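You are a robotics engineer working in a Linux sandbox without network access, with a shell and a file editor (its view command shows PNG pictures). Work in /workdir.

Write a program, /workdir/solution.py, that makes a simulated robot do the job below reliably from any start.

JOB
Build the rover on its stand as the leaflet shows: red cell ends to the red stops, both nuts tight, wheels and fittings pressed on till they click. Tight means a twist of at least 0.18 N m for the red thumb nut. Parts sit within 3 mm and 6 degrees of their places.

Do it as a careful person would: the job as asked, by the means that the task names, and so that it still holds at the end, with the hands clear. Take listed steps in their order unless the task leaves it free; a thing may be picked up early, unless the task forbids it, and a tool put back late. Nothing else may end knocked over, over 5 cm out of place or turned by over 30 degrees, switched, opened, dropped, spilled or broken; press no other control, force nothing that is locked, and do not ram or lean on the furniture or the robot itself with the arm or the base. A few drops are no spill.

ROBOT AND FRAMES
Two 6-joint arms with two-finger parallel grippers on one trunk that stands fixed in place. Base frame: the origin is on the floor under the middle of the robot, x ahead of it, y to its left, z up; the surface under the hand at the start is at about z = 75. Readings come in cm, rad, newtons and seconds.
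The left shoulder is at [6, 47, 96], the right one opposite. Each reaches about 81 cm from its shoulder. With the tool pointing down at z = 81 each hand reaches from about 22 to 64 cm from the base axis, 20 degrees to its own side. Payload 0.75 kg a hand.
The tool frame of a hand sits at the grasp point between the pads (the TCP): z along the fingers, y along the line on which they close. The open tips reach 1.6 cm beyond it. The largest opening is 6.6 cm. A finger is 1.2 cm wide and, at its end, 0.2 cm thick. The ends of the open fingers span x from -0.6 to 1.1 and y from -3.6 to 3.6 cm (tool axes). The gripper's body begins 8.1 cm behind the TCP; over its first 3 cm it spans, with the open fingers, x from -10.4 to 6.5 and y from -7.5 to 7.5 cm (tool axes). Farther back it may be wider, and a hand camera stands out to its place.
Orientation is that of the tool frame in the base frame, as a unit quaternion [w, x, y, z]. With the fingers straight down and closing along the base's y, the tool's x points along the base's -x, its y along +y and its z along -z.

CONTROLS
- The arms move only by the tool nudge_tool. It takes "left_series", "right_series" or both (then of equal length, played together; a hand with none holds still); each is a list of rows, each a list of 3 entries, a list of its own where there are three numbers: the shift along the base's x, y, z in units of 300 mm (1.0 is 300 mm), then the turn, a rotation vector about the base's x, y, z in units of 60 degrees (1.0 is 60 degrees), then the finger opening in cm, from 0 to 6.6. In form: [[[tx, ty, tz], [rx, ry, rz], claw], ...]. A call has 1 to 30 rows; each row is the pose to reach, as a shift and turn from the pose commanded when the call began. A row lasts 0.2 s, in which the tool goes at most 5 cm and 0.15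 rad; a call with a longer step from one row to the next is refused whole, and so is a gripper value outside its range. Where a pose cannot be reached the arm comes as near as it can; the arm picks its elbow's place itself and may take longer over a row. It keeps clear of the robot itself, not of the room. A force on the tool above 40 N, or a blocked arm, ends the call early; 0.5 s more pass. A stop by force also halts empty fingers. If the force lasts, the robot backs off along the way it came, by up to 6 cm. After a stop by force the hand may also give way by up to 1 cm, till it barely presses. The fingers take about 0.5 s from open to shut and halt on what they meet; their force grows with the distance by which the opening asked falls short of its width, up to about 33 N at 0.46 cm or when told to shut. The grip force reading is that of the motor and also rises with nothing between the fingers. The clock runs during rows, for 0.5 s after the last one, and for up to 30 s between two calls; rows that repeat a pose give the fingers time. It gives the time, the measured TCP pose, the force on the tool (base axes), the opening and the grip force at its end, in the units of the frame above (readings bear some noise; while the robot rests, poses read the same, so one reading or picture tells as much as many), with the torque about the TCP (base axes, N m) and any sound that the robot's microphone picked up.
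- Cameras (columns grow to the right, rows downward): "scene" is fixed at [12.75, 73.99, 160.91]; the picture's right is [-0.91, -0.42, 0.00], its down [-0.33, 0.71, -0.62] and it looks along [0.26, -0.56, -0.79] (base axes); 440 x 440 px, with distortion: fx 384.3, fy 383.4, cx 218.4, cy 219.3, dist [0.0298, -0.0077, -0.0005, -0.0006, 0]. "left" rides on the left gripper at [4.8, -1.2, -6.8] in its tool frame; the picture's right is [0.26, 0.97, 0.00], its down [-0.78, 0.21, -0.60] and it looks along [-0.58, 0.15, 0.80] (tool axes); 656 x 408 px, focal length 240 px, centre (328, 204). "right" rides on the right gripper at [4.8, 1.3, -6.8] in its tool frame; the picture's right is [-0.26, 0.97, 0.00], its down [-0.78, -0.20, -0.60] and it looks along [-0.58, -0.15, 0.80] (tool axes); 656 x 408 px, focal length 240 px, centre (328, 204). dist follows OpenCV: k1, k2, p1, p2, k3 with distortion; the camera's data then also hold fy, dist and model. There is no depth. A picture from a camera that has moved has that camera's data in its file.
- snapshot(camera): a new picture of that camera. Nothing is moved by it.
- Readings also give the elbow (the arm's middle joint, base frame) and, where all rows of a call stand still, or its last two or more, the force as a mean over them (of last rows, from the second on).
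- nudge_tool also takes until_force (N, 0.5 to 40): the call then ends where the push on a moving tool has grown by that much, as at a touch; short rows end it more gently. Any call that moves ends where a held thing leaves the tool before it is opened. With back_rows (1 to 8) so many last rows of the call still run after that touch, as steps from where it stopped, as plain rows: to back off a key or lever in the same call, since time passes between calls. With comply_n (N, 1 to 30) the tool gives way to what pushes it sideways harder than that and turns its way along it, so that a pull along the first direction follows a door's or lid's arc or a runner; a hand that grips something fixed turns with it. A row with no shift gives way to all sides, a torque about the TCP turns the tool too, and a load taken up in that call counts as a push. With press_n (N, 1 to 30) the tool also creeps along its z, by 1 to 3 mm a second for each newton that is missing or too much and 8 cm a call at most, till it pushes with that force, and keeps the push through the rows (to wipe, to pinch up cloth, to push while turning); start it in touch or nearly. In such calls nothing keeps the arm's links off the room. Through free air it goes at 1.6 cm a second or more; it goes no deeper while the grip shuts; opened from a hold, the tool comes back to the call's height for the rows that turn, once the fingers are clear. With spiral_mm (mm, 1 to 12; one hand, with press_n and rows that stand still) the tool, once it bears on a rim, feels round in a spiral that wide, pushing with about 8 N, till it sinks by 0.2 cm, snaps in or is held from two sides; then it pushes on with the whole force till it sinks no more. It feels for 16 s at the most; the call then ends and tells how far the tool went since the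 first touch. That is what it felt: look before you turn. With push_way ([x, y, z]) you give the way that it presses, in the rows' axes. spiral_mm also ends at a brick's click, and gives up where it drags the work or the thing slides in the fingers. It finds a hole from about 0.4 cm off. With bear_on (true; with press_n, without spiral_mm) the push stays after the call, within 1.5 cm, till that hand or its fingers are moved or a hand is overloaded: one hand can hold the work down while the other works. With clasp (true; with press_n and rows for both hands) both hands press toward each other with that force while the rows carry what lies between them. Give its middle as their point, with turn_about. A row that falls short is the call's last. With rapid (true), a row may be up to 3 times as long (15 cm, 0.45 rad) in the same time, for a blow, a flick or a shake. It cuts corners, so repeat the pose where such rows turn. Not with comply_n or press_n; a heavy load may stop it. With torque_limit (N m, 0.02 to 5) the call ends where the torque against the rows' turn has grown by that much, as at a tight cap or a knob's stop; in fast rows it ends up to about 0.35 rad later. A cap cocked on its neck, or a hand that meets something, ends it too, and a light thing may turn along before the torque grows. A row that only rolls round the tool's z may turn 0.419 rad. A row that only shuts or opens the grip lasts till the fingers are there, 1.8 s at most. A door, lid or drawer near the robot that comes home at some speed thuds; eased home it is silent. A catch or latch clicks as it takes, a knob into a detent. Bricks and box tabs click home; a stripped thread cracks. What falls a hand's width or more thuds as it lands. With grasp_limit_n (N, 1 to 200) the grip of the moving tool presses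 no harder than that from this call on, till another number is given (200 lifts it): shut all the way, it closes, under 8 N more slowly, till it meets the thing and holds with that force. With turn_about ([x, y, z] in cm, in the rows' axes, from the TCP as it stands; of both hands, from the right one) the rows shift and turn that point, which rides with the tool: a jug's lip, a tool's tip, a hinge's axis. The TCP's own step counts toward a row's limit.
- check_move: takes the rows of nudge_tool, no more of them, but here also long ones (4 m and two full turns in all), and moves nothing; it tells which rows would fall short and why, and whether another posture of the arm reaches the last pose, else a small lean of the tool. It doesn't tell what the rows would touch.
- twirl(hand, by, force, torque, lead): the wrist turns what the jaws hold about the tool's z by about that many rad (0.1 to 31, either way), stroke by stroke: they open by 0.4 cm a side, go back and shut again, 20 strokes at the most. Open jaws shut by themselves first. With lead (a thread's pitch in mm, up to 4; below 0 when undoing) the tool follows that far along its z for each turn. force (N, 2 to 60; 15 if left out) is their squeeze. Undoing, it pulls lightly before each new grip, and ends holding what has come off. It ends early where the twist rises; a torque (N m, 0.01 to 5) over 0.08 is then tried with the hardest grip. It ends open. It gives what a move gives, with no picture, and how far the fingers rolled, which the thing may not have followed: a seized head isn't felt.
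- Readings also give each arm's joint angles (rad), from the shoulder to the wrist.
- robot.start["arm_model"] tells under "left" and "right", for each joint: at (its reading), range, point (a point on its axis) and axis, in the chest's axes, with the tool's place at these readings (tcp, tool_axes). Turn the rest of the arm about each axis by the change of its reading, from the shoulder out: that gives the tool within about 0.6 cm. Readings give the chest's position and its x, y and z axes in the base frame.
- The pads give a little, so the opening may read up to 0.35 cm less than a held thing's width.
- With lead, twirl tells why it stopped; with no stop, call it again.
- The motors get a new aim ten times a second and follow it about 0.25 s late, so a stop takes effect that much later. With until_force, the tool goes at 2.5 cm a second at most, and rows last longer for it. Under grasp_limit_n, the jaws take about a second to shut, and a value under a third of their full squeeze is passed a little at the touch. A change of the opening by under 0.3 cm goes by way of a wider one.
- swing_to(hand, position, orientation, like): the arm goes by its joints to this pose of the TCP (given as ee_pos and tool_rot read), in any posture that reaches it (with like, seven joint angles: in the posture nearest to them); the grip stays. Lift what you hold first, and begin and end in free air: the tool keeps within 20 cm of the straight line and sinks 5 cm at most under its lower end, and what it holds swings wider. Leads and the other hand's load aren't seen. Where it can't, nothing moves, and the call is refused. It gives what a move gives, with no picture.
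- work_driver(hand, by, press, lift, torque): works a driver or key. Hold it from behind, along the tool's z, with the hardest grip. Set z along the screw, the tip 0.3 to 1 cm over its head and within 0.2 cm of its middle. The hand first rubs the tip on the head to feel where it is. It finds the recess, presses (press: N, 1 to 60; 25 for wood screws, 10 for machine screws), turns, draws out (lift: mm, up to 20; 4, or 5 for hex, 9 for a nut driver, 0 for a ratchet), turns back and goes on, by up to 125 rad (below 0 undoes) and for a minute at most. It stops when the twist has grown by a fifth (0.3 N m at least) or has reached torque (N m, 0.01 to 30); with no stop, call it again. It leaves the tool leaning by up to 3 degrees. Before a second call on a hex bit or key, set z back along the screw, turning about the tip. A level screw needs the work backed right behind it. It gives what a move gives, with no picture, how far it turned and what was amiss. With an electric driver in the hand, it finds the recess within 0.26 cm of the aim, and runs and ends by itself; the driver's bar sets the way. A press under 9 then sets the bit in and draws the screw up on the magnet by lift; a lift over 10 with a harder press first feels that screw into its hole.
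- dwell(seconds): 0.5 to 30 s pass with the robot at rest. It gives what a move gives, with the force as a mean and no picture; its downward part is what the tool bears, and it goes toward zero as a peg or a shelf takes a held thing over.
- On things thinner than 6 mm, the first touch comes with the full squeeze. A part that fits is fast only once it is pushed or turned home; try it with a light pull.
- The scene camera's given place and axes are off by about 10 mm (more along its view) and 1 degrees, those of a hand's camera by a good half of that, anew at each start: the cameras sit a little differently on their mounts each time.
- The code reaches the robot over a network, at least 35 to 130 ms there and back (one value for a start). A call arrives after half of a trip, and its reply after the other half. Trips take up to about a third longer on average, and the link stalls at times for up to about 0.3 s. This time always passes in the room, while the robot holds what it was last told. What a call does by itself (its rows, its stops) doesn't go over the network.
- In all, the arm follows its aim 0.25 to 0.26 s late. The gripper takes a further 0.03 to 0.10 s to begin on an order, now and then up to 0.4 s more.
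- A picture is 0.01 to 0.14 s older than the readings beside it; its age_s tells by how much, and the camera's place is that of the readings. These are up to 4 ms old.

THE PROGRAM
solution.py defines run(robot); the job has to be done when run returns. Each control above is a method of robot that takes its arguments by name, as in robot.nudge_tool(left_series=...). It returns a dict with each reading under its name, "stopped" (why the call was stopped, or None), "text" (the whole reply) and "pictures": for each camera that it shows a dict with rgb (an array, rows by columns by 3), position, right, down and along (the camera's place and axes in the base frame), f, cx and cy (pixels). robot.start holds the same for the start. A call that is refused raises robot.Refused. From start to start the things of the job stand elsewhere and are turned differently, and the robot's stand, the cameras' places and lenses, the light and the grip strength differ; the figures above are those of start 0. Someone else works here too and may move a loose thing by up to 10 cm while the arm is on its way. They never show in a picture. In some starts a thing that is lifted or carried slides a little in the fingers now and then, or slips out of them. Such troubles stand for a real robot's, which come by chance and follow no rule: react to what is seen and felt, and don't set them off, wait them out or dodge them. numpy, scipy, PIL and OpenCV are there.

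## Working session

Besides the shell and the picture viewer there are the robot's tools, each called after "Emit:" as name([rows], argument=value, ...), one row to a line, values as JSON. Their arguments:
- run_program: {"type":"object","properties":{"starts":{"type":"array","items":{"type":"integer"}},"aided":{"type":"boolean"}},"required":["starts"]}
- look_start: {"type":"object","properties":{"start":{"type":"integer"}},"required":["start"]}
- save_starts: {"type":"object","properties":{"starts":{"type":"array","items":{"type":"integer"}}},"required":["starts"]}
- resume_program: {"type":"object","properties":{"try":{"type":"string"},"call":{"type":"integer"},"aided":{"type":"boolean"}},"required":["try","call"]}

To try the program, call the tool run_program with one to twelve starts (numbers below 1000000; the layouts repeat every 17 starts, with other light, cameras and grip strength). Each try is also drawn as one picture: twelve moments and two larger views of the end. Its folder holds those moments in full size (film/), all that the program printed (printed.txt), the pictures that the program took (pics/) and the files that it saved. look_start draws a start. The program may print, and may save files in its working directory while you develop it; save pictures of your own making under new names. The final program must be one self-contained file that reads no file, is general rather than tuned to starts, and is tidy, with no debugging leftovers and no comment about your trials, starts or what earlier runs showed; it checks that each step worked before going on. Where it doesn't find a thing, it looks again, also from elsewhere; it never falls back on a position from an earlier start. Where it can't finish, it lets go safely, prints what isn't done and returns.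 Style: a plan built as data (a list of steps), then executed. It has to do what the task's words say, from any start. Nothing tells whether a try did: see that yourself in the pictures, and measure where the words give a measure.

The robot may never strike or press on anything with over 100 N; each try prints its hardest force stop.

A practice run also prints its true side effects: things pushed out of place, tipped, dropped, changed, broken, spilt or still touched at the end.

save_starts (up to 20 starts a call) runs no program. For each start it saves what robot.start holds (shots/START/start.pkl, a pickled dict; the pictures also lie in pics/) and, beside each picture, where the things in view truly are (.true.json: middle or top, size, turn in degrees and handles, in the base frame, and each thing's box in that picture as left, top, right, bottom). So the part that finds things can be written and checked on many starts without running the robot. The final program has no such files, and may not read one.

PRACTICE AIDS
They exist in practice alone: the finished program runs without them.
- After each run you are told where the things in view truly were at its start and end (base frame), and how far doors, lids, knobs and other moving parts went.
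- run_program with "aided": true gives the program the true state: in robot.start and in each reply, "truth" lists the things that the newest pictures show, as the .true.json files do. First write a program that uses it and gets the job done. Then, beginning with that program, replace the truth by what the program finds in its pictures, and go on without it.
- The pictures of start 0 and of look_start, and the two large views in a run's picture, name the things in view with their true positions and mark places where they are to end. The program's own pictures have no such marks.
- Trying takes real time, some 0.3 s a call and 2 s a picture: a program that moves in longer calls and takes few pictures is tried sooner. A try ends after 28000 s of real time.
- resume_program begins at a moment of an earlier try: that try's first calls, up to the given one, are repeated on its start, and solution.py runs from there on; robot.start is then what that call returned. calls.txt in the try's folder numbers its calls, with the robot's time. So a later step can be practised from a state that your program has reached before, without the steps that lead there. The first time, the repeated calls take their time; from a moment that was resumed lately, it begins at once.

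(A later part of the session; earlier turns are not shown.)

```bash
cd /workdir && ls runs/032_start52/pics | head -8; ls runs/032_start52/pics | wc -l; cat runs/032_start52/pics/*left.json 2>/dev/null | head -30; head -5 runs/032_start52/calls.txt; ls runs | tr '\n' ' '; ls shots | tr '\n' ' '
```

```text
000_left.json
000_left.png
000_right.json
000_right.png
000_scene.json
000_scene.png
004_left.json
004_left.png
306
{"position": [24.7, 18.47, 116.29], "right": [-0.253, 0.9673, 0.0185], "down": [0.7835, 0.1935, 0.5905], "along": [0.5676, 0.1639, -0.8069], "f": 240.2, "cx": 328.0, "cy": 204.0, "age_s": 0.04}{"position": [37.23, 44.6, 105.02], "right": [-0.2539, 0.9662, 0.0437], "down": [0.8506, 0.2015, 0.4857], "along": [0.4605, 0.1605, -0.8731], "f": 240.2, "cx": 328.0, "cy": 204.0, "age_s": 0.041}{"position": [29.16, 60.92, 105.28], "right": [-0.2545, 0.965, 0.063], "down": [0.8521, 0.193, 0.4863], "along": [0.4572, 0.1774, -0.8715], "f": 240.2, "cx": 328.0, "cy": 204.0, "age_s": 0.036}{"position": [27.47, 29.53, 105.19], "right": [-0.1039, 0.9936, 0.046], "down": [0.8738, 0.0691, 0.4813], "along": [0.475, 0.0901, -0.8754], "f": 240.2, "cx": 328.0, "cy": 204.0, "age_s": 0.041}{"position": [40.36, 27.38, 104.42], "right": [-0.0165, 0.9999, 0.0062], "down": [0.8047, 0.0096, 0.5936], "along": [0.5934, 0.0147, -0.8048], "f": 240.2, "cx": 328.0, "cy": 204.0, "age_s": 0.045}{"position": [29.56, 10.2, 104.86], "right": [0.0709, 0.9966, 0.0426], "down": [0.8732, -0.0827, 0.4802], "along": [0.4821, 0.0031, -0.8761], "f": 240.2, "cx": 328.0, "cy": 204.0, "age_s": 0.023}{"position": [58.67, 70.07, 91.88], "right": [0.9687, 0.2378, 0.0718], "down": [0.1943, -0.9055, 0.3773], "along": [0.1548, -0.3515, -0.9233], "f": 240.2, "cx": 328.0, "cy": 204.0, "age_s": 0.023}{"position":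 [58.59, 69.97, 91.33], "right": [0.97, 0.2323, 0.0715], "down": [0.1915, -0.9115, 0.3641], "along": [0.1498, -0.3394, -0.9286], "f": 240.2, "cx": 328.0, "cy": 204.0, "age_s": 0.037}{"position": [50.66, 16.11, 92.63], "right": [-0.9498, -0.3028, 0.0778], "down": [-0.2526, 0.8898, 0.3799], "along": [-0.1842, 0.3412, -0.9217], "f": 240.2, "cx": 328.0, "cy": 204.0, "age_s": 0.041}{"position": [50.48, 16.28, 92.71], "right": [-0.9447, -0.3208, 0.0686], "down": [-0.2726, 0.884, 0.3798], "along": [-0.1824, 0.3401, -0.9226], "f": 240.2, "cx": 328.0, "cy": 204.0, "age_s": 0.051}{"position": [58.91, 71.33, 89.09], "right": [0.9667, 0.2372, 0.0965], "down": [0.1887, -0.9144, 0.3582], "along": [0.1733, -0.328, -0.9286], "f": 240.2, "cx": 328.0, "cy": 204.0, "age_s": 0.032}{"position": [45.86, 26.13, 99.19], "right": [0.1419, 0.9898, -0.0078], "down": [0.7578, -0.1035, 0.6443], "along": [0.6369, -0.0973, -0.7648], "f": 240.2, "cx": 328.0, "cy": 204.0, "age_s": 0.05}{"position": [61.08, 61.13, 90.35], "right": [-0.9702, -0.2284, -0.0804], "down": [-0.2044, 0.5947, 0.7776], "along": [-0.1298, 0.7708, -0.6237], "f": 240.2, "cx": 328.0, "cy": 204.0, "age_s": 0.051}{"position": [61.01, 61.55, 89.08], "right": [-0.9705, -0.2323, -0.0643], "down": [-0.1948, 0.5985, 0.777], "along": [-0.1421, 0.7666, -0.6262], "f": 240.2, "cx": 328.0, "cy": 204.0, "age_s": 0.026}{"position": [46.89, 50.63, 90.5], "right": [0.9464, 0.3196, -0.0472], "down": [0.2388, -0.5938, 0.7684], "along": [0.2175, -0.7385, -0.6382], "f": 240.2, "cx": 328.0, "cy": 204.0, "age_s": 0.036}{"position": [47.2, 32.06, 89.31], "right": [0.9504, 0.3047, -0.0628], "down": [0.2389, -0.5852, 0.7748], "along": [0.1993, -0.7514, -0.629], "f": 240.2, "cx": 328.0, "cy": 204.0, "age_s": 0.051}{"position": [47.22, 31.91, 87.14], "right":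 [0.9498, 0.3039, -0.0739], "down": [0.246, -0.5796, 0.7769], "along": [0.1933, -0.7561, -0.6253], "f": 240.2, "cx": 328.0, "cy": 204.0, "age_s": 0.033}{"position": [47.27, 31.91, 86.74], "right": [0.9503, 0.303, -0.0706], "down": [0.2438, -0.5845, 0.7738], "along": [0.1933, -0.7526, -0.6294], "f": 240.2, "cx": 328.0, "cy": 204.0, "age_s": 0.023}{"position": [47.21, 31.86, 86.43], "right": [0.9479, 0.3108, -0.0703], "down": [0.2471, -0.5778, 0.778], "along": [0.2012, -0.7547, -0.6244], "f": 240.2, "cx": 328.0, "cy": 204.0, "age_s": 0.047}{"position": [47.19, 31.81, 86.32], "right": [0.9477, 0.3116, -0.0695], "down": [0.2465, -0.5755, 0.7798], "along": [0.203, -0.7561, -0.6222], "f": 240.2, "cx": 328.0, "cy": 204.0, "age_s": 0.038}{"position": [47.15, 31.85, 86.04], "right": [0.9481, 0.3071, -0.0827], "down": [0.2552, -0.5791, 0.7743], "along": [0.19, -0.7552, -0.6273], "f": 240.2, "cx": 328.0, "cy": 204.0, "age_s": 0.036}{"position": [47.16, 31.86, 85.77], "right": [0.9486, 0.3074, -0.0755], "down": [0.2486, -0.5755, 0.7791], "along": [0.196, -0.7578, -0.6224], "f": 240.2, "cx": 328.0, "cy": 204.0, "age_s": 0.027}{"position": [47.22, 31.88, 85.81], "right": [0.949, 0.3042, -0.0826], "down": [0.2522, -0.5753, 0.778], "along": [0.1893, -0.7592, -0.6228], "f": 240.2, "cx": 328.0, "cy": 204.0, "age_s": 0.036}{"position": [47.27, 32.9, 90.38], "right": [0.9468, 0.3123, -0.078], "down": [0.2514, -0.5662, 0.785], "along": [0.2009, -0.7628, -0.6146], "f": 240.2, "cx": 328.0, "cy": 204.0, "age_s": 0.042}{"position": [44.45, 14.88, 90.75], "right": [0.9532, 0.2741, 0.1279], "down": [0.1323, -0.7579, 0.6388], "along": [0.2721, -0.592, -0.7586], "f": 240.2, "cx": 328.0, "cy": 204.0, "age_s": 0.051}{"position": [44.84, 14.45, 87.0], "right": [0.9504, 0.2712, 0.1526], "down": [0.1171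, -0.7658, 0.6323], "along": [0.2884, -0.583, -0.7596], "f": 240.2, "cx": 328.0, "cy": 204.0, "age_s": 0.042}{"position": [61.33, 24.63, 91.84], "right": [-0.9358, -0.3227, -0.1422], "down": [-0.3462, 0.7637, 0.5449], "along": [-0.0673, 0.5591, -0.8264], "f": 240.2, "cx": 328.0, "cy": 204.0, "age_s": 0.032}{"position": [61.27, 24.47, 89.63], "right": [-0.9377, -0.312, -0.153], "down": [-0.3423, 0.7529, 0.5621], "along": [-0.0602, 0.5794, -0.8128], "f": 240.2, "cx": 328.0, "cy": 204.0, "age_s": 0.03}{"position": [61.16, 24.49, 88.92], "right": [-0.9381, -0.3135, -0.1477], "down": [-0.3402, 0.7523, 0.5642], "along": [-0.0659, 0.5794, -0.8123], "f": 240.2, "cx": 328.0, "cy": 204.0, "age_s": 0.031}{"position": [61.31, 24.48, 88.62], "right": [-0.937, -0.3162, -0.1484], "down": [-0.3426, 0.7499, 0.566], "along": [-0.0677, 0.5812, -0.8109], "f": 240.2, "cx": 328.0, "cy": 204.0, "age_s": 0.025}{"position": [61.34, 24.45, 88.25], "right": [-0.9368, -0.3177, -0.147], "down": [-0.3433, 0.7513, 0.5635], "along": [-0.0687, 0.5783, -0.8129], "f": 240.2, "cx": 328.0, "cy": 204.0, "age_s": 0.036}{"position": [61.38, 24.5, 87.69], "right": [-0.9365, -0.3172, -0.1492], "down": [-0.344, 0.7492, 0.566], "along": [-0.0679, 0.5814, -0.8108], "f": 240.2, "cx": 328.0, "cy": 204.0, "age_s": 0.027}{"position": [61.34, 24.43, 87.23], "right": [-0.9387, -0.3126, -0.1454], "down": [-0.3383, 0.7526, 0.5649], "along": [-0.0672, 0.5795, -0.8123], "f": 240.2, "cx": 328.0, "cy": 204.0, "age_s": 0.052}{"position": [60.79, 24.36, 91.75], "right": [-0.9385, -0.3158, -0.1397], "down": [-0.3373, 0.7522, 0.5661], "along": [-0.0738, 0.5783, -0.8125], "f": 240.2, "cx": 328.0, "cy": 204.0, "age_s": 0.046}{"position": [51.77, 9.03, 92.41], "right": [-0.9462, -0.3161, -0.07], "down": [-0.3205, 0.8841, 0.34], "along":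 [-0.0457, 0.3441, -0.9378], "f": 240.2, "cx": 328.0, "cy": 204.0, "age_s": 0.036}{"position": [52.84, 8.66, 88.27], "right": [-0.9633, -0.2588, -0.0702], "down": [-0.2668, 0.8983, 0.3492], "along": [-0.0274, 0.3551, -0.9344], "f": 240.2, "cx": 328.0, "cy": 204.0, "age_s": 0.028}{"position": [61.6, 21.13, 92.69], "right": [-0.9427, -0.3223, -0.0866], "down": [-0.332, 0.8794, 0.3413], "along": [-0.0338, 0.3505, -0.9359], "f": 240.2, "cx": 328.0, "cy": 204.0, "age_s": 0.032}{"position": [61.2, 20.54, 90.43], "right": [-0.9448, -0.3154, -0.0888], "down": [-0.3265, 0.884, 0.3346], "along": [-0.027, 0.3451, -0.9382], "f": 240.2, "cx": 328.0, "cy": 204.0, "age_s": 0.037}{"position": [61.26, 20.71, 89.79], "right": [-0.9457, -0.3143, -0.0826], "down": [-0.3233, 0.8846, 0.336], "along": [-0.0325, 0.3445, -0.9383], "f": 240.2, "cx": 328.0, "cy": 204.0, "age_s": 0.035}{"position": [61.36, 20.85, 89.32], "right": [-0.9456, -0.3147, -0.0823], "down": [-0.3235, 0.8832, 0.3395], "along": [-0.0341, 0.3477, -0.937], "f": 240.2, "cx": 328.0, "cy": 204.0, "age_s": 0.025}{"position": [61.46, 20.84, 88.78], "right": [-0.9459, -0.3143, -0.0812], "down": [-0.3229, 0.8854, 0.3346], "along": [-0.0334, 0.3427, -0.9388], "f": 240.2, "cx": 328.0, "cy": 204.0, "age_s": 0.043}{"position": [61.37, 20.89, 88.11], "right": [-0.9454, -0.3166, -0.0778], "down": [-0.3238, 0.8845, 0.336], "along": [-0.0377, 0.3429, -0.9386], "f": 240.2, "cx": 328.0, "cy": 204.0, "age_s": 0.028}{"position": [60.67, 21.91, 92.41], "right": [-0.9465, -0.3118, -0.0826], "down": [-0.3208, 0.883, 0.3427], "along": [-0.0339, 0.3508, -0.9358], "f": 240.2, "cx": 328.0, "cy": 204.0, "age_s": 0.046}{"position": [46.14, 1.06, 92.24], "right": [-0.9642, -0.2554, -0.0713], "down": [-0.2651, 0.924, 0.2757], "along": [-0.0046, 0.2848, -0.9586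], "f": 240.2, "cx": 328.0, "cy": 204.0, "age_s": 0.034}{"position": [47.35, -0.08, 88.26], "right": [-0.9618, -0.2604, -0.0842], "down": [-0.2737, 0.9114, 0.3071], "along": [-0.0033, 0.3184, -0.948], "f": 240.2, "cx": 328.0, "cy": 204.0, "age_s": 0.026}{"position": [47.0, 30.25, 92.87], "right": [0.943, 0.3155, 0.1064], "down": [0.2562, -0.8916, 0.3735], "along": [0.2127, -0.3248, -0.9216], "f": 240.2, "cx": 328.0, "cy": 204.0, "age_s": 0.021}{"position": [46.82, 30.55, 90.12], "right": [0.9486, 0.3033, 0.0905], "down": [0.2433, -0.8816, 0.4044], "along": [0.2025, -0.3617, -0.91], "f": 240.2, "cx": 328.0, "cy": 204.0, "age_s": 0.041}{"position": [46.96, 30.28, 89.92], "right": [0.9492, 0.2997, 0.0964], "down": [0.2456, -0.8965, 0.3687], "along": [0.197, -0.3263, -0.9245], "f": 240.2, "cx": 328.0, "cy": 204.0, "age_s": 0.038}{"position": [46.97, 30.14, 89.43], "right": [0.9473, 0.3047, 0.0992], "down": [0.2533, -0.9017, 0.3503], "along": [0.1962, -0.3067, -0.9313], "f": 240.2, "cx": 328.0, "cy": 204.0, "age_s": 0.032}{"position": [46.91, 30.09, 88.86], "right": [0.9474, 0.3042, 0.0989], "down": [0.2542, -0.9037, 0.3443], "along": [0.1942, -0.3011, -0.9336], "f": 240.2, "cx": 328.0, "cy": 204.0, "age_s": 0.04}{"position": [46.94, 30.15, 88.29], "right": [0.9485, 0.3027, 0.0928], "down": [0.2534, -0.9017, 0.3503], "along": [0.1897, -0.3088, -0.9321], "f": 240.2, "cx": 328.0, "cy": 204.0, "age_s": 0.037}{"position": [47.06, 30.1, 87.98], "right": [0.9475, 0.306, 0.0936], "down": [0.2566, -0.9012, 0.3491], "along": [0.1911, -0.3068, -0.9324], "f": 240.2, "cx": 328.0, "cy": 204.0, "age_s": 0.045}{"position": [47.13, 28.72, 92.38], "right": [0.9463, 0.3095, 0.0935], "down": [0.2602, -0.9006, 0.3482], "along": [0.1919, -0.3051, -0.9327], "f": 240.2, "cx": 328.0, "cy": 204.0, "age_s":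 0.038}{"position": [47.73, 1.27, 91.13], "right": [-0.9058, -0.2605, -0.3342], "down": [-0.3369, 0.9211, 0.1954], "along": [0.2569, 0.2895, -0.9221], "f": 240.2, "cx": 328.0, "cy": 204.0, "age_s": 0.039}{"position": [49.17, -0.22, 87.59], "right": [-0.9032, -0.2531, -0.3466], "down": [-0.3399, 0.9149, 0.2177], "along": [0.2621, 0.3145, -0.9124], "f": 240.2, "cx": 328.0, "cy": 204.0, "age_s": 0.041}{"position": [50.53, 20.58, 92.4], "right": [-0.9434, -0.3242, 0.0688], "down": [-0.2736, 0.879, 0.3905], "along": [-0.1871, 0.3497, -0.9181], "f": 240.2, "cx": 328.0, "cy": 204.0, "age_s": 0.025}{"position": [50.25, 20.28, 90.55], "right": [-0.9468, -0.3115, 0.0804], "down": [-0.2629, 0.8932, 0.3647], "along": [-0.1854, 0.3242, -0.9277], "f": 240.2, "cx": 328.0, "cy": 204.0, "age_s": 0.053}{"position": [50.4, 20.18, 90.29], "right": [-0.948, -0.3079, 0.0808], "down": [-0.2596, 0.8947, 0.3635], "along": [-0.1842, 0.3236, -0.9281], "f": 240.2, "cx": 328.0, "cy": 204.0, "age_s": 0.027}{"position": [50.21, 20.23, 89.58], "right": [-0.948, -0.3078, 0.0811], "down": [-0.2596, 0.8951, 0.3624], "along": [-0.1841, 0.3225, -0.9284], "f": 240.2, "cx": 328.0, "cy": 204.0, "age_s": 0.044}{"position": [50.29, 20.44, 89.05], "right": [-0.946, -0.3128, 0.0854], "down": [-0.267, 0.9009, 0.3423], "along": [-0.184, 0.301, -0.9357], "f": 240.2, "cx": 328.0, "cy": 204.0, "age_s": 0.042}{"position": [50.28, 20.44, 88.55], "right": [-0.9454, -0.3153, 0.0833], "down": [-0.2702, 0.9005, 0.3408], "along": [-0.1824, 0.2996, -0.9365], "f": 240.2, "cx": 328.0, "cy": 204.0, "age_s": 0.03}{"position": [50.26, 20.28, 88.27], "right": [-0.9479, -0.3098, 0.0738], "down": [-0.2658, 0.8972, 0.3529], "along": [-0.1755, 0.3149, -0.9328], "f": 240.2, "cx": 328.0, "cy": 204.0, "age_s": 0.051}{"position": [50.04, 21.37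, 92.38], "right": [-0.9525, -0.2968, 0.0685], "down": [-0.2551, 0.8999, 0.3538], "along": [-0.1667, 0.3196, -0.9328], "f": 240.2, "cx": 328.0, "cy": 204.0, "age_s": 0.045}{"position": [43.65, -3.57, 89.86], "right": [-0.8938, -0.2627, -0.3633], "down": [-0.4213, 0.7692, 0.4805], "along": [0.1532, 0.5825, -0.7982], "f": 240.2, "cx": 328.0, "cy": 204.0, "age_s": 0.028}{"position": [43.94, -3.67, 86.82], "right": [-0.8912, -0.2593, -0.3722], "down": [-0.4189, 0.7853, 0.4559], "along": [0.1741, 0.5622, -0.8084], "f": 240.2, "cx": 328.0, "cy": 204.0, "age_s": 0.053}{"position": [55.08, 30.38, 91.31], "right": [0.9442, 0.3287, 0.0179], "down": [0.2587, -0.7748, 0.5768], "along": [0.2035, -0.5401, -0.8167], "f": 240.2, "cx": 328.0, "cy": 204.0, "age_s": 0.052}{"position": [55.26, 30.08, 89.37], "right": [0.9473, 0.3202, 0.0125], "down": [0.2532, -0.7719, 0.5832], "along": [0.1964, -0.5493, -0.8123], "f": 240.2, "cx": 328.0, "cy": 204.0, "age_s": 0.04}{"position": [55.23, 30.09, 88.87], "right": [0.9477, 0.3193, 0.0091], "down": [0.2546, -0.7724, 0.5819], "along": [0.1928, -0.5491, -0.8132], "f": 240.2, "cx": 328.0, "cy": 204.0, "age_s": 0.04}{"position": [55.43, 30.06, 88.34], "right": [0.947, 0.321, 0.0063], "down": [0.2578, -0.7721, 0.5809], "along": [0.1913, -0.5485, -0.8139], "f": 240.2, "cx": 328.0, "cy": 204.0, "age_s": 0.038}{"position": [55.32, 30.1, 87.77], "right": [0.9473, 0.3204, 0.0047], "down": [0.2585, -0.7725, 0.58], "along": [0.1895, -0.5481, -0.8146], "f": 240.2, "cx": 328.0, "cy": 204.0, "age_s": 0.049}{"position": [55.34, 30.07, 87.26], "right": [0.9471, 0.3208, 0.0046], "down": [0.2587, -0.7718, 0.5807], "along": [0.1899, -0.5489, -0.814], "f": 240.2, "cx": 328.0, "cy": 204.0, "age_s": 0.027}{"position": [55.36, 30.06, 91.65], "right": [0.9466, 0.3224, 0.0042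], "down": [0.2603, -0.7717, 0.5802], "along": [0.1904, -0.5482, -0.8144], "f": 240.2, "cx": 328.0, "cy": 204.0, "age_s": 0.021}{"position": [45.7, 0.69, 91.07], "right": [-0.9518, -0.2555, -0.1697], "down": [-0.2981, 0.901, 0.3152], "along": [0.0723, 0.3505, -0.9338], "f": 240.2, "cx": 328.0, "cy": 204.0, "age_s": 0.041}{"position": [45.59, -2.04, 87.63], "right": [-0.9432, -0.2678, -0.1969], "down": [-0.3253, 0.8654, 0.3811], "along": [0.0684, 0.4236, -0.9033], "f": 240.2, "cx": 328.0, "cy": 204.0, "age_s": 0.046}{"position": [54.3, 23.73, 91.78], "right": [-0.944, -0.3216, 0.0737], "down": [-0.2692, 0.88, 0.3915], "along": [-0.1908, 0.3497, -0.9172], "f": 240.2, "cx": 328.0, "cy": 204.0, "age_s": 0.037}{"position": [54.12, 22.49, 89.74], "right": [-0.9497, -0.3072, 0.0608], "down": [-0.254, 0.8693, 0.4242], "along": [-0.1831, 0.3874, -0.9035], "f": 240.2, "cx": 328.0, "cy": 204.0, "age_s": 0.026}{"position": [54.18, 22.56, 89.41], "right": [-0.9495, -0.3079, 0.0606], "down": [-0.2545, 0.8687, 0.425], "along": [-0.1835, 0.3882, -0.9032], "f": 240.2, "cx": 328.0, "cy": 204.0, "age_s": 0.036}{"position": [54.32, 22.73, 88.78], "right": [-0.9486, -0.3117, 0.0542], "down": [-0.2596, 0.8647, 0.4298], "along": [-0.1808, 0.3938, -0.9012], "f": 240.2, "cx": 328.0, "cy": 204.0, "age_s": 0.02}{"position": [54.32, 22.72, 88.28], "right": [-0.9498, -0.3079, 0.0552], "down": [-0.2558, 0.8658, 0.4302], "along": [-0.1802, 0.3945, -0.9011], "f": 240.2, "cx": 328.0, "cy": 204.0, "age_s": 0.031}{"position": [54.34, 22.71, 87.66], "right": [-0.9494, -0.309, 0.0574], "down": [-0.2554, 0.8651, 0.4316], "along": [-0.183, 0.395, -0.9002], "f": 240.2, "cx": 328.0, "cy": 204.0, "age_s": 0.032}{"position": [54.47, 22.56, 87.5], "right": [-0.9489, -0.3113, 0.0517], "down": [-0.2579, 0.8596, 0.4412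], "along": [-0.1818, 0.4052, -0.8959], "f": 240.2, "cx": 328.0, "cy": 204.0, "age_s": 0.043}{"position": [54.58, 23.37, 91.78], "right": [-0.9489, -0.3111, 0.0522], "down": [-0.2573, 0.8592, 0.4421], "along": [-0.1824, 0.4062, -0.8954], "f": 240.2, "cx": 328.0, "cy": 204.0, "age_s": 0.035}{"position": [49.27, 78.47, 93.04], "right": [-0.9962, 0.0381, 0.0784], "down": [0.0657, 0.9196, 0.3873], "along": [-0.0573, 0.391, -0.9187], "f": 240.2, "cx": 328.0, "cy": 204.0, "age_s": 0.037}{"position": [48.91, 77.36, 89.0], "right": [-0.997, 0.0411, 0.0664], "down": [0.0654, 0.9046, 0.4212], "along": [-0.0428, 0.4243, -0.9045], "f": 240.2, "cx": 328.0, "cy": 204.0, "age_s": 0.049}{"position": [67.66, 27.96, 93.36], "right": [0.3117, -0.9462, 0.0862], "down": [-0.8945, -0.2615, 0.3629], "along": [-0.3208, -0.1902, -0.9279], "f": 240.2, "cx": 328.0, "cy": 204.0, "age_s": 0.028}{"position": [67.59, 27.46, 90.61], "right": [0.307, -0.9494, 0.0662], "down": [-0.891, -0.2622, 0.3707], "along": [-0.3345, -0.1727, -0.9264], "f": 240.2, "cx": 328.0, "cy": 204.0, "age_s": 0.048}{"position": [67.59, 27.47, 90.61], "right": [0.3067, -0.9496, 0.0653], "down": [-0.8913, -0.2623, 0.3698], "along": [-0.334, -0.1715, -0.9269], "f": 240.2, "cx": 328.0, "cy": 204.0, "age_s": 0.021}{"position": [67.67, 27.51, 90.08], "right": [0.3036, -0.9504, 0.0679], "down": [-0.8955, -0.2603, 0.361], "along": [-0.3255, -0.1704, -0.9301], "f": 240.2, "cx": 328.0, "cy": 204.0, "age_s": 0.032}{"position": [67.58, 27.57, 89.53], "right": [0.3025, -0.9508, 0.0677], "down": [-0.8952, -0.2589, 0.3626], "along": [-0.3272, -0.1702, -0.9294], "f": 240.2, "cx": 328.0, "cy": 204.0, "age_s": 0.053}{"position": [67.48, 27.6, 89.92], "right": [0.3049, -0.9504, 0.0616], "down": [-0.8893, -0.2609, 0.3757], "along": [-0.341, -0.1694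, -0.9247], "f": 240.2, "cx": 328.0, "cy": 204.0, "age_s": 0.029}{"position": [67.31, 27.52, 90.31], "right": [0.3023, -0.9512, 0.061], "down": [-0.8948, -0.2611, 0.3622], "along": [-0.3285, -0.1641, -0.9301], "f": 240.2, "cx": 328.0, "cy": 204.0, "age_s": 0.046}{"position": [67.28, 27.41, 91.02], "right": [0.302, -0.9514, 0.0601], "down": [-0.8964, -0.262, 0.3575], "along": [-0.3244, -0.1618, -0.932], "f": 240.2, "cx": 328.0, "cy": 204.0, "age_s": 0.036}{"position": [67.54, 27.38, 90.77], "right": [0.3056, -0.951, 0.0467], "down": [-0.8856, -0.2659, 0.381], "along": [-0.3499, -0.1578, -0.9234], "f": 240.2, "cx": 328.0, "cy": 204.0, "age_s": 0.021}{"position": [67.7, 27.42, 90.56], "right": [0.3076, -0.9505, 0.0437], "down": [-0.8792, -0.2664, 0.3951], "along": [-0.364, -0.1599, -0.9176], "f": 240.2, "cx": 328.0, "cy": 204.0, "age_s": 0.039}{"position": [67.66, 27.4, 90.55], "right": [0.308, -0.9505, 0.0414], "down": [-0.8793, -0.2678, 0.3937], "along": [-0.3631, -0.1577, -0.9183], "f": 240.2, "cx": 328.0, "cy": 204.0, "age_s": 0.033}{"position": [67.65, 27.46, 90.31], "right": [0.3152, -0.9484, 0.0361], "down": [-0.877, -0.2765, 0.3931], "along": [-0.3628, -0.1556, -0.9188], "f": 240.2, "cx": 328.0, "cy": 204.0, "age_s": 0.025}{"position": [67.56, 27.35, 91.19], "right": [0.3065, -0.9511, 0.0391], "down": [-0.8834, -0.2688, 0.384], "along": [-0.3547, -0.1522, -0.9225], "f": 240.2, "cx": 328.0, "cy": 204.0, "age_s": 0.046}{"position": [68.02, 27.41, 91.77], "right": [0.3197, -0.9469, 0.0341], "down": [-0.8688, -0.2785, 0.4094], "along": [-0.3781, -0.1605, -0.9117], "f": 240.2, "cx": 328.0, "cy": 204.0, "age_s": 0.053}{"position": [68.57, 27.51, 89.15], "right": [0.3195, -0.9475, 0.0128], "down": [-0.8405, -0.2771, 0.4655], "along": [-0.4375, -0.1595, -0.8849], "f": 240.2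, "cx": 328.0, "cy": 204.0, "age_s": 0.052}{"position": [68.22, 27.32, 90.25], "right": [0.3174, -0.9482, 0.0131], "down": [-0.8548, -0.2801, 0.4369], "along": [-0.4106, -0.1499, -0.8994], "f": 240.2, "cx": 328.0, "cy": 204.0, "age_s": 0.03}{"position": [68.07, 27.32, 90.86], "right": [0.3176, -0.9481, 0.0112], "down": [-0.8536, -0.2808, 0.4389], "along": [-0.413, -0.149, -0.8985], "f": 240.2, "cx": 328.0, "cy": 204.0, "age_s": 0.048}{"position": [68.63, 27.47, 89.1], "right": [0.3238, -0.9461, -0.002], "down": [-0.8343, -0.2866, 0.471], "along": [-0.4462, -0.1507, -0.8822], "f": 240.2, "cx": 328.0, "cy": 204.0, "age_s": 0.023}{"position": [68.34, 27.18, 89.61], "right": [0.3198, -0.9475, -0.0079], "down": [-0.8492, -0.2904, 0.4411], "along": [-0.4202, -0.1344, -0.8974], "f": 240.2, "cx": 328.0, "cy": 204.0, "age_s": 0.023}{"position": [68.01, 27.27, 94.06], "right": [0.3126, -0.9499, 0.0089], "down": [-0.8637, -0.2803, 0.419], "along": [-0.3954, -0.1386, -0.908], "f": 240.2, "cx": 328.0, "cy": 204.0, "age_s": 0.036}{"position": [60.84, 27.42, 94.6], "right": [0.3111, -0.9487, 0.0562], "down": [-0.8913, -0.2707, 0.3638], "along": [-0.3299, -0.1634, -0.9298], "f": 240.2, "cx": 328.0, "cy": 204.0, "age_s": 0.029}{"position": [49.09, 76.69, 89.08], "right": [-0.9964, 0.046, 0.0719], "down": [0.072, 0.9048, 0.4198], "along": [-0.0457, 0.4235, -0.9047], "f": 240.2, "cx": 328.0, "cy": 204.0, "age_s": 0.041}{"position": [46.23, 26.25, 102.19], "right": [0.1226, 0.9925, -0.0085], "down": [0.7481, -0.0869, 0.658], "along": [0.6522, -0.087, -0.753], "f": 240.2, "cx": 328.0, "cy": 204.0, "age_s": 0.05}{"position": [44.96, 19.72, 103.95], "right": [-0.4554, 0.8895, -0.0392], "down": [0.6102, 0.3439, 0.7137], "along": [0.6483, 0.3011, -0.6993], "f": 240.2, "cx": 328.0, "cy": 204.0, "age_s":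 0.041}{"position": [47.97, 83.15, 92.17], "right": [0.9993, -0.0267, 0.0243], "down": [-0.0357, -0.8369, 0.5462], "along": [0.0057, -0.5468, -0.8373], "f": 240.2, "cx": 328.0, "cy": 204.0, "age_s": 0.038}{"position": [48.83, 84.32, 88.9], "right": [0.9994, -0.0348, -0.0038], "down": [-0.0261, -0.8156, 0.578], "along": [-0.0232, -0.5775, -0.8161], "f": 240.2, "cx": 328.0, "cy": 204.0, "age_s": 0.05}{"position": [50.52, 64.77, 88.34], "right": [-0.9637, -0.2664, 0.0182], "down": [-0.2033, 0.7759, 0.5972], "along": [-0.1732, 0.5719, -0.8018], "f": 240.2, "cx": 328.0, "cy": 204.0, "age_s": 0.051}{"position": [50.45, 57.37, 88.37], "right": [-0.9618, -0.2273, -0.1524], "down": [-0.2308, 0.3735, 0.8985], "along": [-0.1473, 0.8994, -0.4117], "f": 240.2, "cx": 328.0, "cy": 204.0, "age_s": 0.026}{"position": [50.47, 59.34, 85.43], "right": [-0.9618, -0.2397, -0.1328], "down": [-0.2173, 0.3722, 0.9024], "along": [-0.1669, 0.8966, -0.41], "f": 240.2, "cx": 328.0, "cy": 204.0, "age_s": 0.04}{"position": [45.4, 11.91, 89.65], "right": [-0.2605, 0.9592, -0.1091], "down": [0.4636, 0.2234, 0.8574], "along": [0.8469, 0.1728, -0.5029], "f": 240.2, "cx": 328.0, "cy": 204.0, "age_s": 0.022}{"position": [59.42, 25.66, 89.21], "right": [-0.2858, 0.954, -0.0901], "down": [0.5143, 0.232, 0.8257], "along": [0.8086, 0.1897, -0.557], "f": 240.2, "cx": 328.0, "cy": 204.0, "age_s": 0.037}{"position": [59.36, 25.49, 87.24], "right": [-0.2639, 0.9594, -0.0999], "down": [0.5204, 0.2288, 0.8226], "along": [0.8121, 0.165, -0.5597], "f": 240.2, "cx": 328.0, "cy": 204.0, "age_s": 0.036}{"position": [50.34, 60.91, 85.59], "right": [-0.9635, -0.2293, -0.1382], "down": [-0.2228, 0.4008, 0.8886], "along": [-0.1484, 0.887, -0.4373], "f": 240.2, "cx": 328.0, "cy": 204.0, "age_s": 0.046}{"position": [46.92, 27.02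, 102.22], "right": [0.1059, 0.9943, 0.0094], "down": [0.7536, -0.0865, 0.6516], "along": [0.6488, -0.0619, -0.7585], "f": 240.2, "cx": 328.0, "cy": 204.0, "age_s": 0.036}{"position": [50.5, 57.59, 88.75], "right": [-0.961, -0.2384, -0.1403], "down": [-0.2276, 0.3931, 0.8909], "along": [-0.1573, 0.888, -0.432], "f": 240.2, "cx": 328.0, "cy": 204.0, "age_s": 0.043}{"position": [50.66, 59.42, 85.21], "right": [-0.9629, -0.2356, -0.1318], "down": [-0.2138, 0.3678, 0.905], "along": [-0.1649, 0.8995, -0.4045], "f": 240.2, "cx": 328.0, "cy": 204.0, "age_s": 0.047}{"position": [45.28, 11.88, 89.55], "right": [-0.2687, 0.9572, -0.1073], "down": [0.4731, 0.2282, 0.8509], "along": [0.839, 0.1779, -0.5143], "f": 240.2, "cx": 328.0, "cy": 204.0, "age_s": 0.046}{"position": [59.4, 25.63, 89.6], "right": [-0.2741, 0.9564, -0.1014], "down": [0.5328, 0.2387, 0.8119], "along": [0.8006, 0.1685, -0.5751], "f": 240.2, "cx": 328.0, "cy": 204.0, "age_s": 0.031}{"position": [59.16, 25.54, 87.32], "right": [-0.2599, 0.9598, -0.106], "down": [0.5239, 0.2324, 0.8194], "along": [0.8112, 0.1574, -0.5632], "f": 240.2, "cx": 328.0, "cy": 204.0, "age_s": 0.043}{"position": [50.14, 60.86, 85.52], "right": [-0.9654, -0.2238, -0.1337], "down": [-0.2157, 0.3977, 0.8919], "along": [-0.1464, 0.8898, -0.4322], "f": 240.2, "cx": 328.0, "cy": 204.0, "age_s": 0.037}{"position": [46.88, 26.93, 102.39], "right": [0.1062, 0.9944, 0.0058], "down": [0.7537, -0.0842, 0.6518], "along": [0.6486, -0.0649, -0.7584], "f": 240.2, "cx": 328.0, "cy": 204.0, "age_s": 0.027}{"position": [50.37, 57.61, 88.39], "right": [-0.9658, -0.2236, -0.1316], "down": [-0.2124, 0.3904, 0.8958], "along": [-0.1489, 0.893, -0.4246], "f": 240.2, "cx": 328.0, "cy": 204.0, "age_s": 0.028}{"position": [50.34, 59.31, 85.36], "right": [-0.9654, -0.2223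, -0.1363], "down": [-0.2145, 0.3799, 0.8998], "along": [-0.1483, 0.898, -0.4144], "f": 240.2, "cx": 328.0, "cy": 204.0, "age_s": 0.032}{"position": [45.32, 11.87, 89.8], "right": [-0.2592, 0.9604, -0.1024], "down": [0.4787, 0.2198, 0.85], "along": [0.8389, 0.1713, -0.5167], "f": 240.2, "cx": 328.0, "cy": 204.0, "age_s": 0.038}{"position": [59.49, 26.1, 89.35], "right": [-0.2832, 0.9556, -0.0813], "down": [0.5415, 0.2293, 0.8089], "along": [0.7916, 0.1851, -0.5824], "f": 240.2, "cx": 328.0, "cy": 204.0, "age_s": 0.034}{"position": [59.23, 24.94, 87.6], "right": [-0.2564, 0.9604, -0.1086], "down": [0.528, 0.2333, 0.8166], "along": [0.8097, 0.152, -0.5669], "f": 240.2, "cx": 328.0, "cy": 204.0, "age_s": 0.046}{"position": [59.06, 25.35, 86.63], "right": [-0.2545, 0.9622, -0.0974], "down": [0.5279, 0.2226, 0.8196], "along": [0.8104, 0.1571, -0.5646], "f": 240.2, "cx": 328.0, "cy": 204.0, "age_s": 0.024}{"position": [50.24, 60.76, 85.45], "right": [-0.9688, -0.2111, -0.1304], "down": [-0.2078, 0.4031, 0.8913], "along": [-0.1355, 0.8905, -0.4343], "f": 240.2, "cx": 328.0, "cy": 204.0, "age_s": 0.024}{"position": [46.92, 27.03, 102.55], "right": [0.1025, 0.9947, 0.0104], "down": [0.7526, -0.0843, 0.6531], "along": [0.6505, -0.0592, -0.7572], "f": 240.2, "cx": 328.0, "cy": 204.0, "age_s": 0.048}{"position": [50.32, 57.38, 88.7], "right": [-0.9651, -0.2191, -0.1431], "down": [-0.2242, 0.4101, 0.8841], "along": [-0.135, 0.8853, -0.4449], "f": 240.2, "cx": 328.0, "cy": 204.0, "age_s": 0.036}{"position": [50.31, 59.3, 85.59], "right": [-0.9664, -0.2189, -0.1345], "down": [-0.2133, 0.3921, 0.8948], "along": [-0.1431, 0.8935, -0.4257], "f": 240.2, "cx": 328.0, "cy": 204.0, "age_s": 0.033}{"position": [45.3, 11.71, 89.71], "right": [-0.2637, 0.9601, -0.0928], "down": [0.4876, 0.2158,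 0.8459], "along": [0.8323, 0.1778, -0.5251], "f": 240.2, "cx": 328.0, "cy": 204.0, "age_s": 0.05}{"position": [59.53, 25.73, 89.74], "right": [-0.2658, 0.9603, -0.0854], "down": [0.5455, 0.2228, 0.808], "along": [0.7949, 0.1681, -0.583], "f": 240.2, "cx": 328.0, "cy": 204.0, "age_s": 0.025}{"position": [59.32, 25.39, 87.26], "right": [-0.2673, 0.9592, -0.0926], "down": [0.543, 0.2293, 0.8077], "along": [0.796, 0.1657, -0.5822], "f": 240.2, "cx": 328.0, "cy": 204.0, "age_s": 0.027}{"position": [50.28, 60.67, 85.68], "right": [-0.9673, -0.2131, -0.1376], "down": [-0.2167, 0.412, 0.885], "along": [-0.1319, 0.8859, -0.4447], "f": 240.2, "cx": 328.0, "cy": 204.0, "age_s": 0.047}{"position": [46.99, 27.21, 102.49], "right": [0.1046, 0.9945, 0.0076], "down": [0.7515, -0.0841, 0.6543], "along": [0.6513, -0.0627, -0.7562], "f": 240.2, "cx": 328.0, "cy": 204.0, "age_s": 0.032}1 3.5 s nudge_tool
2 6.3 s nudge_tool
3 6.4 s snapshot
4 15.0 s nudge_tool
5 15.1 s snapshot
002_start2 003_start2 005_start2 006_start2 007_start2 007_start3 007_start4 008_start0 008_start1 008_start10 008_start11 008_start12 008_start2 008_start3 008_start5 008_start6 008_start7 008_start8 008_start9 009_start2 010_start17 010_start18 010_start20 010_start21 010_start22 010_start23 010_start24 010_start25 010_start27 010_start28 010_start31 010_start33 011_start2 012_start2 013_start2 014_start2 015_start2 016_start2 017_start2 017_start3 018_start2 019_start2 020_start2 021_start2 022_start2 023_start2 024_start2 025_start2 026_start2 027_start2 028_start21 029_start34 029_start39 029_start43 029_start46 030_start34 031_start38 031_start40 031_start47 031_start51 032_start52 032_start54 032_start57 032_start64 0 1 10 11 12 13 14 15 16 17 18 19 2 20 21 22 23 24 25 26 27 28 29 3 30 31 32 33 4 5 6 7 8 9 
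```

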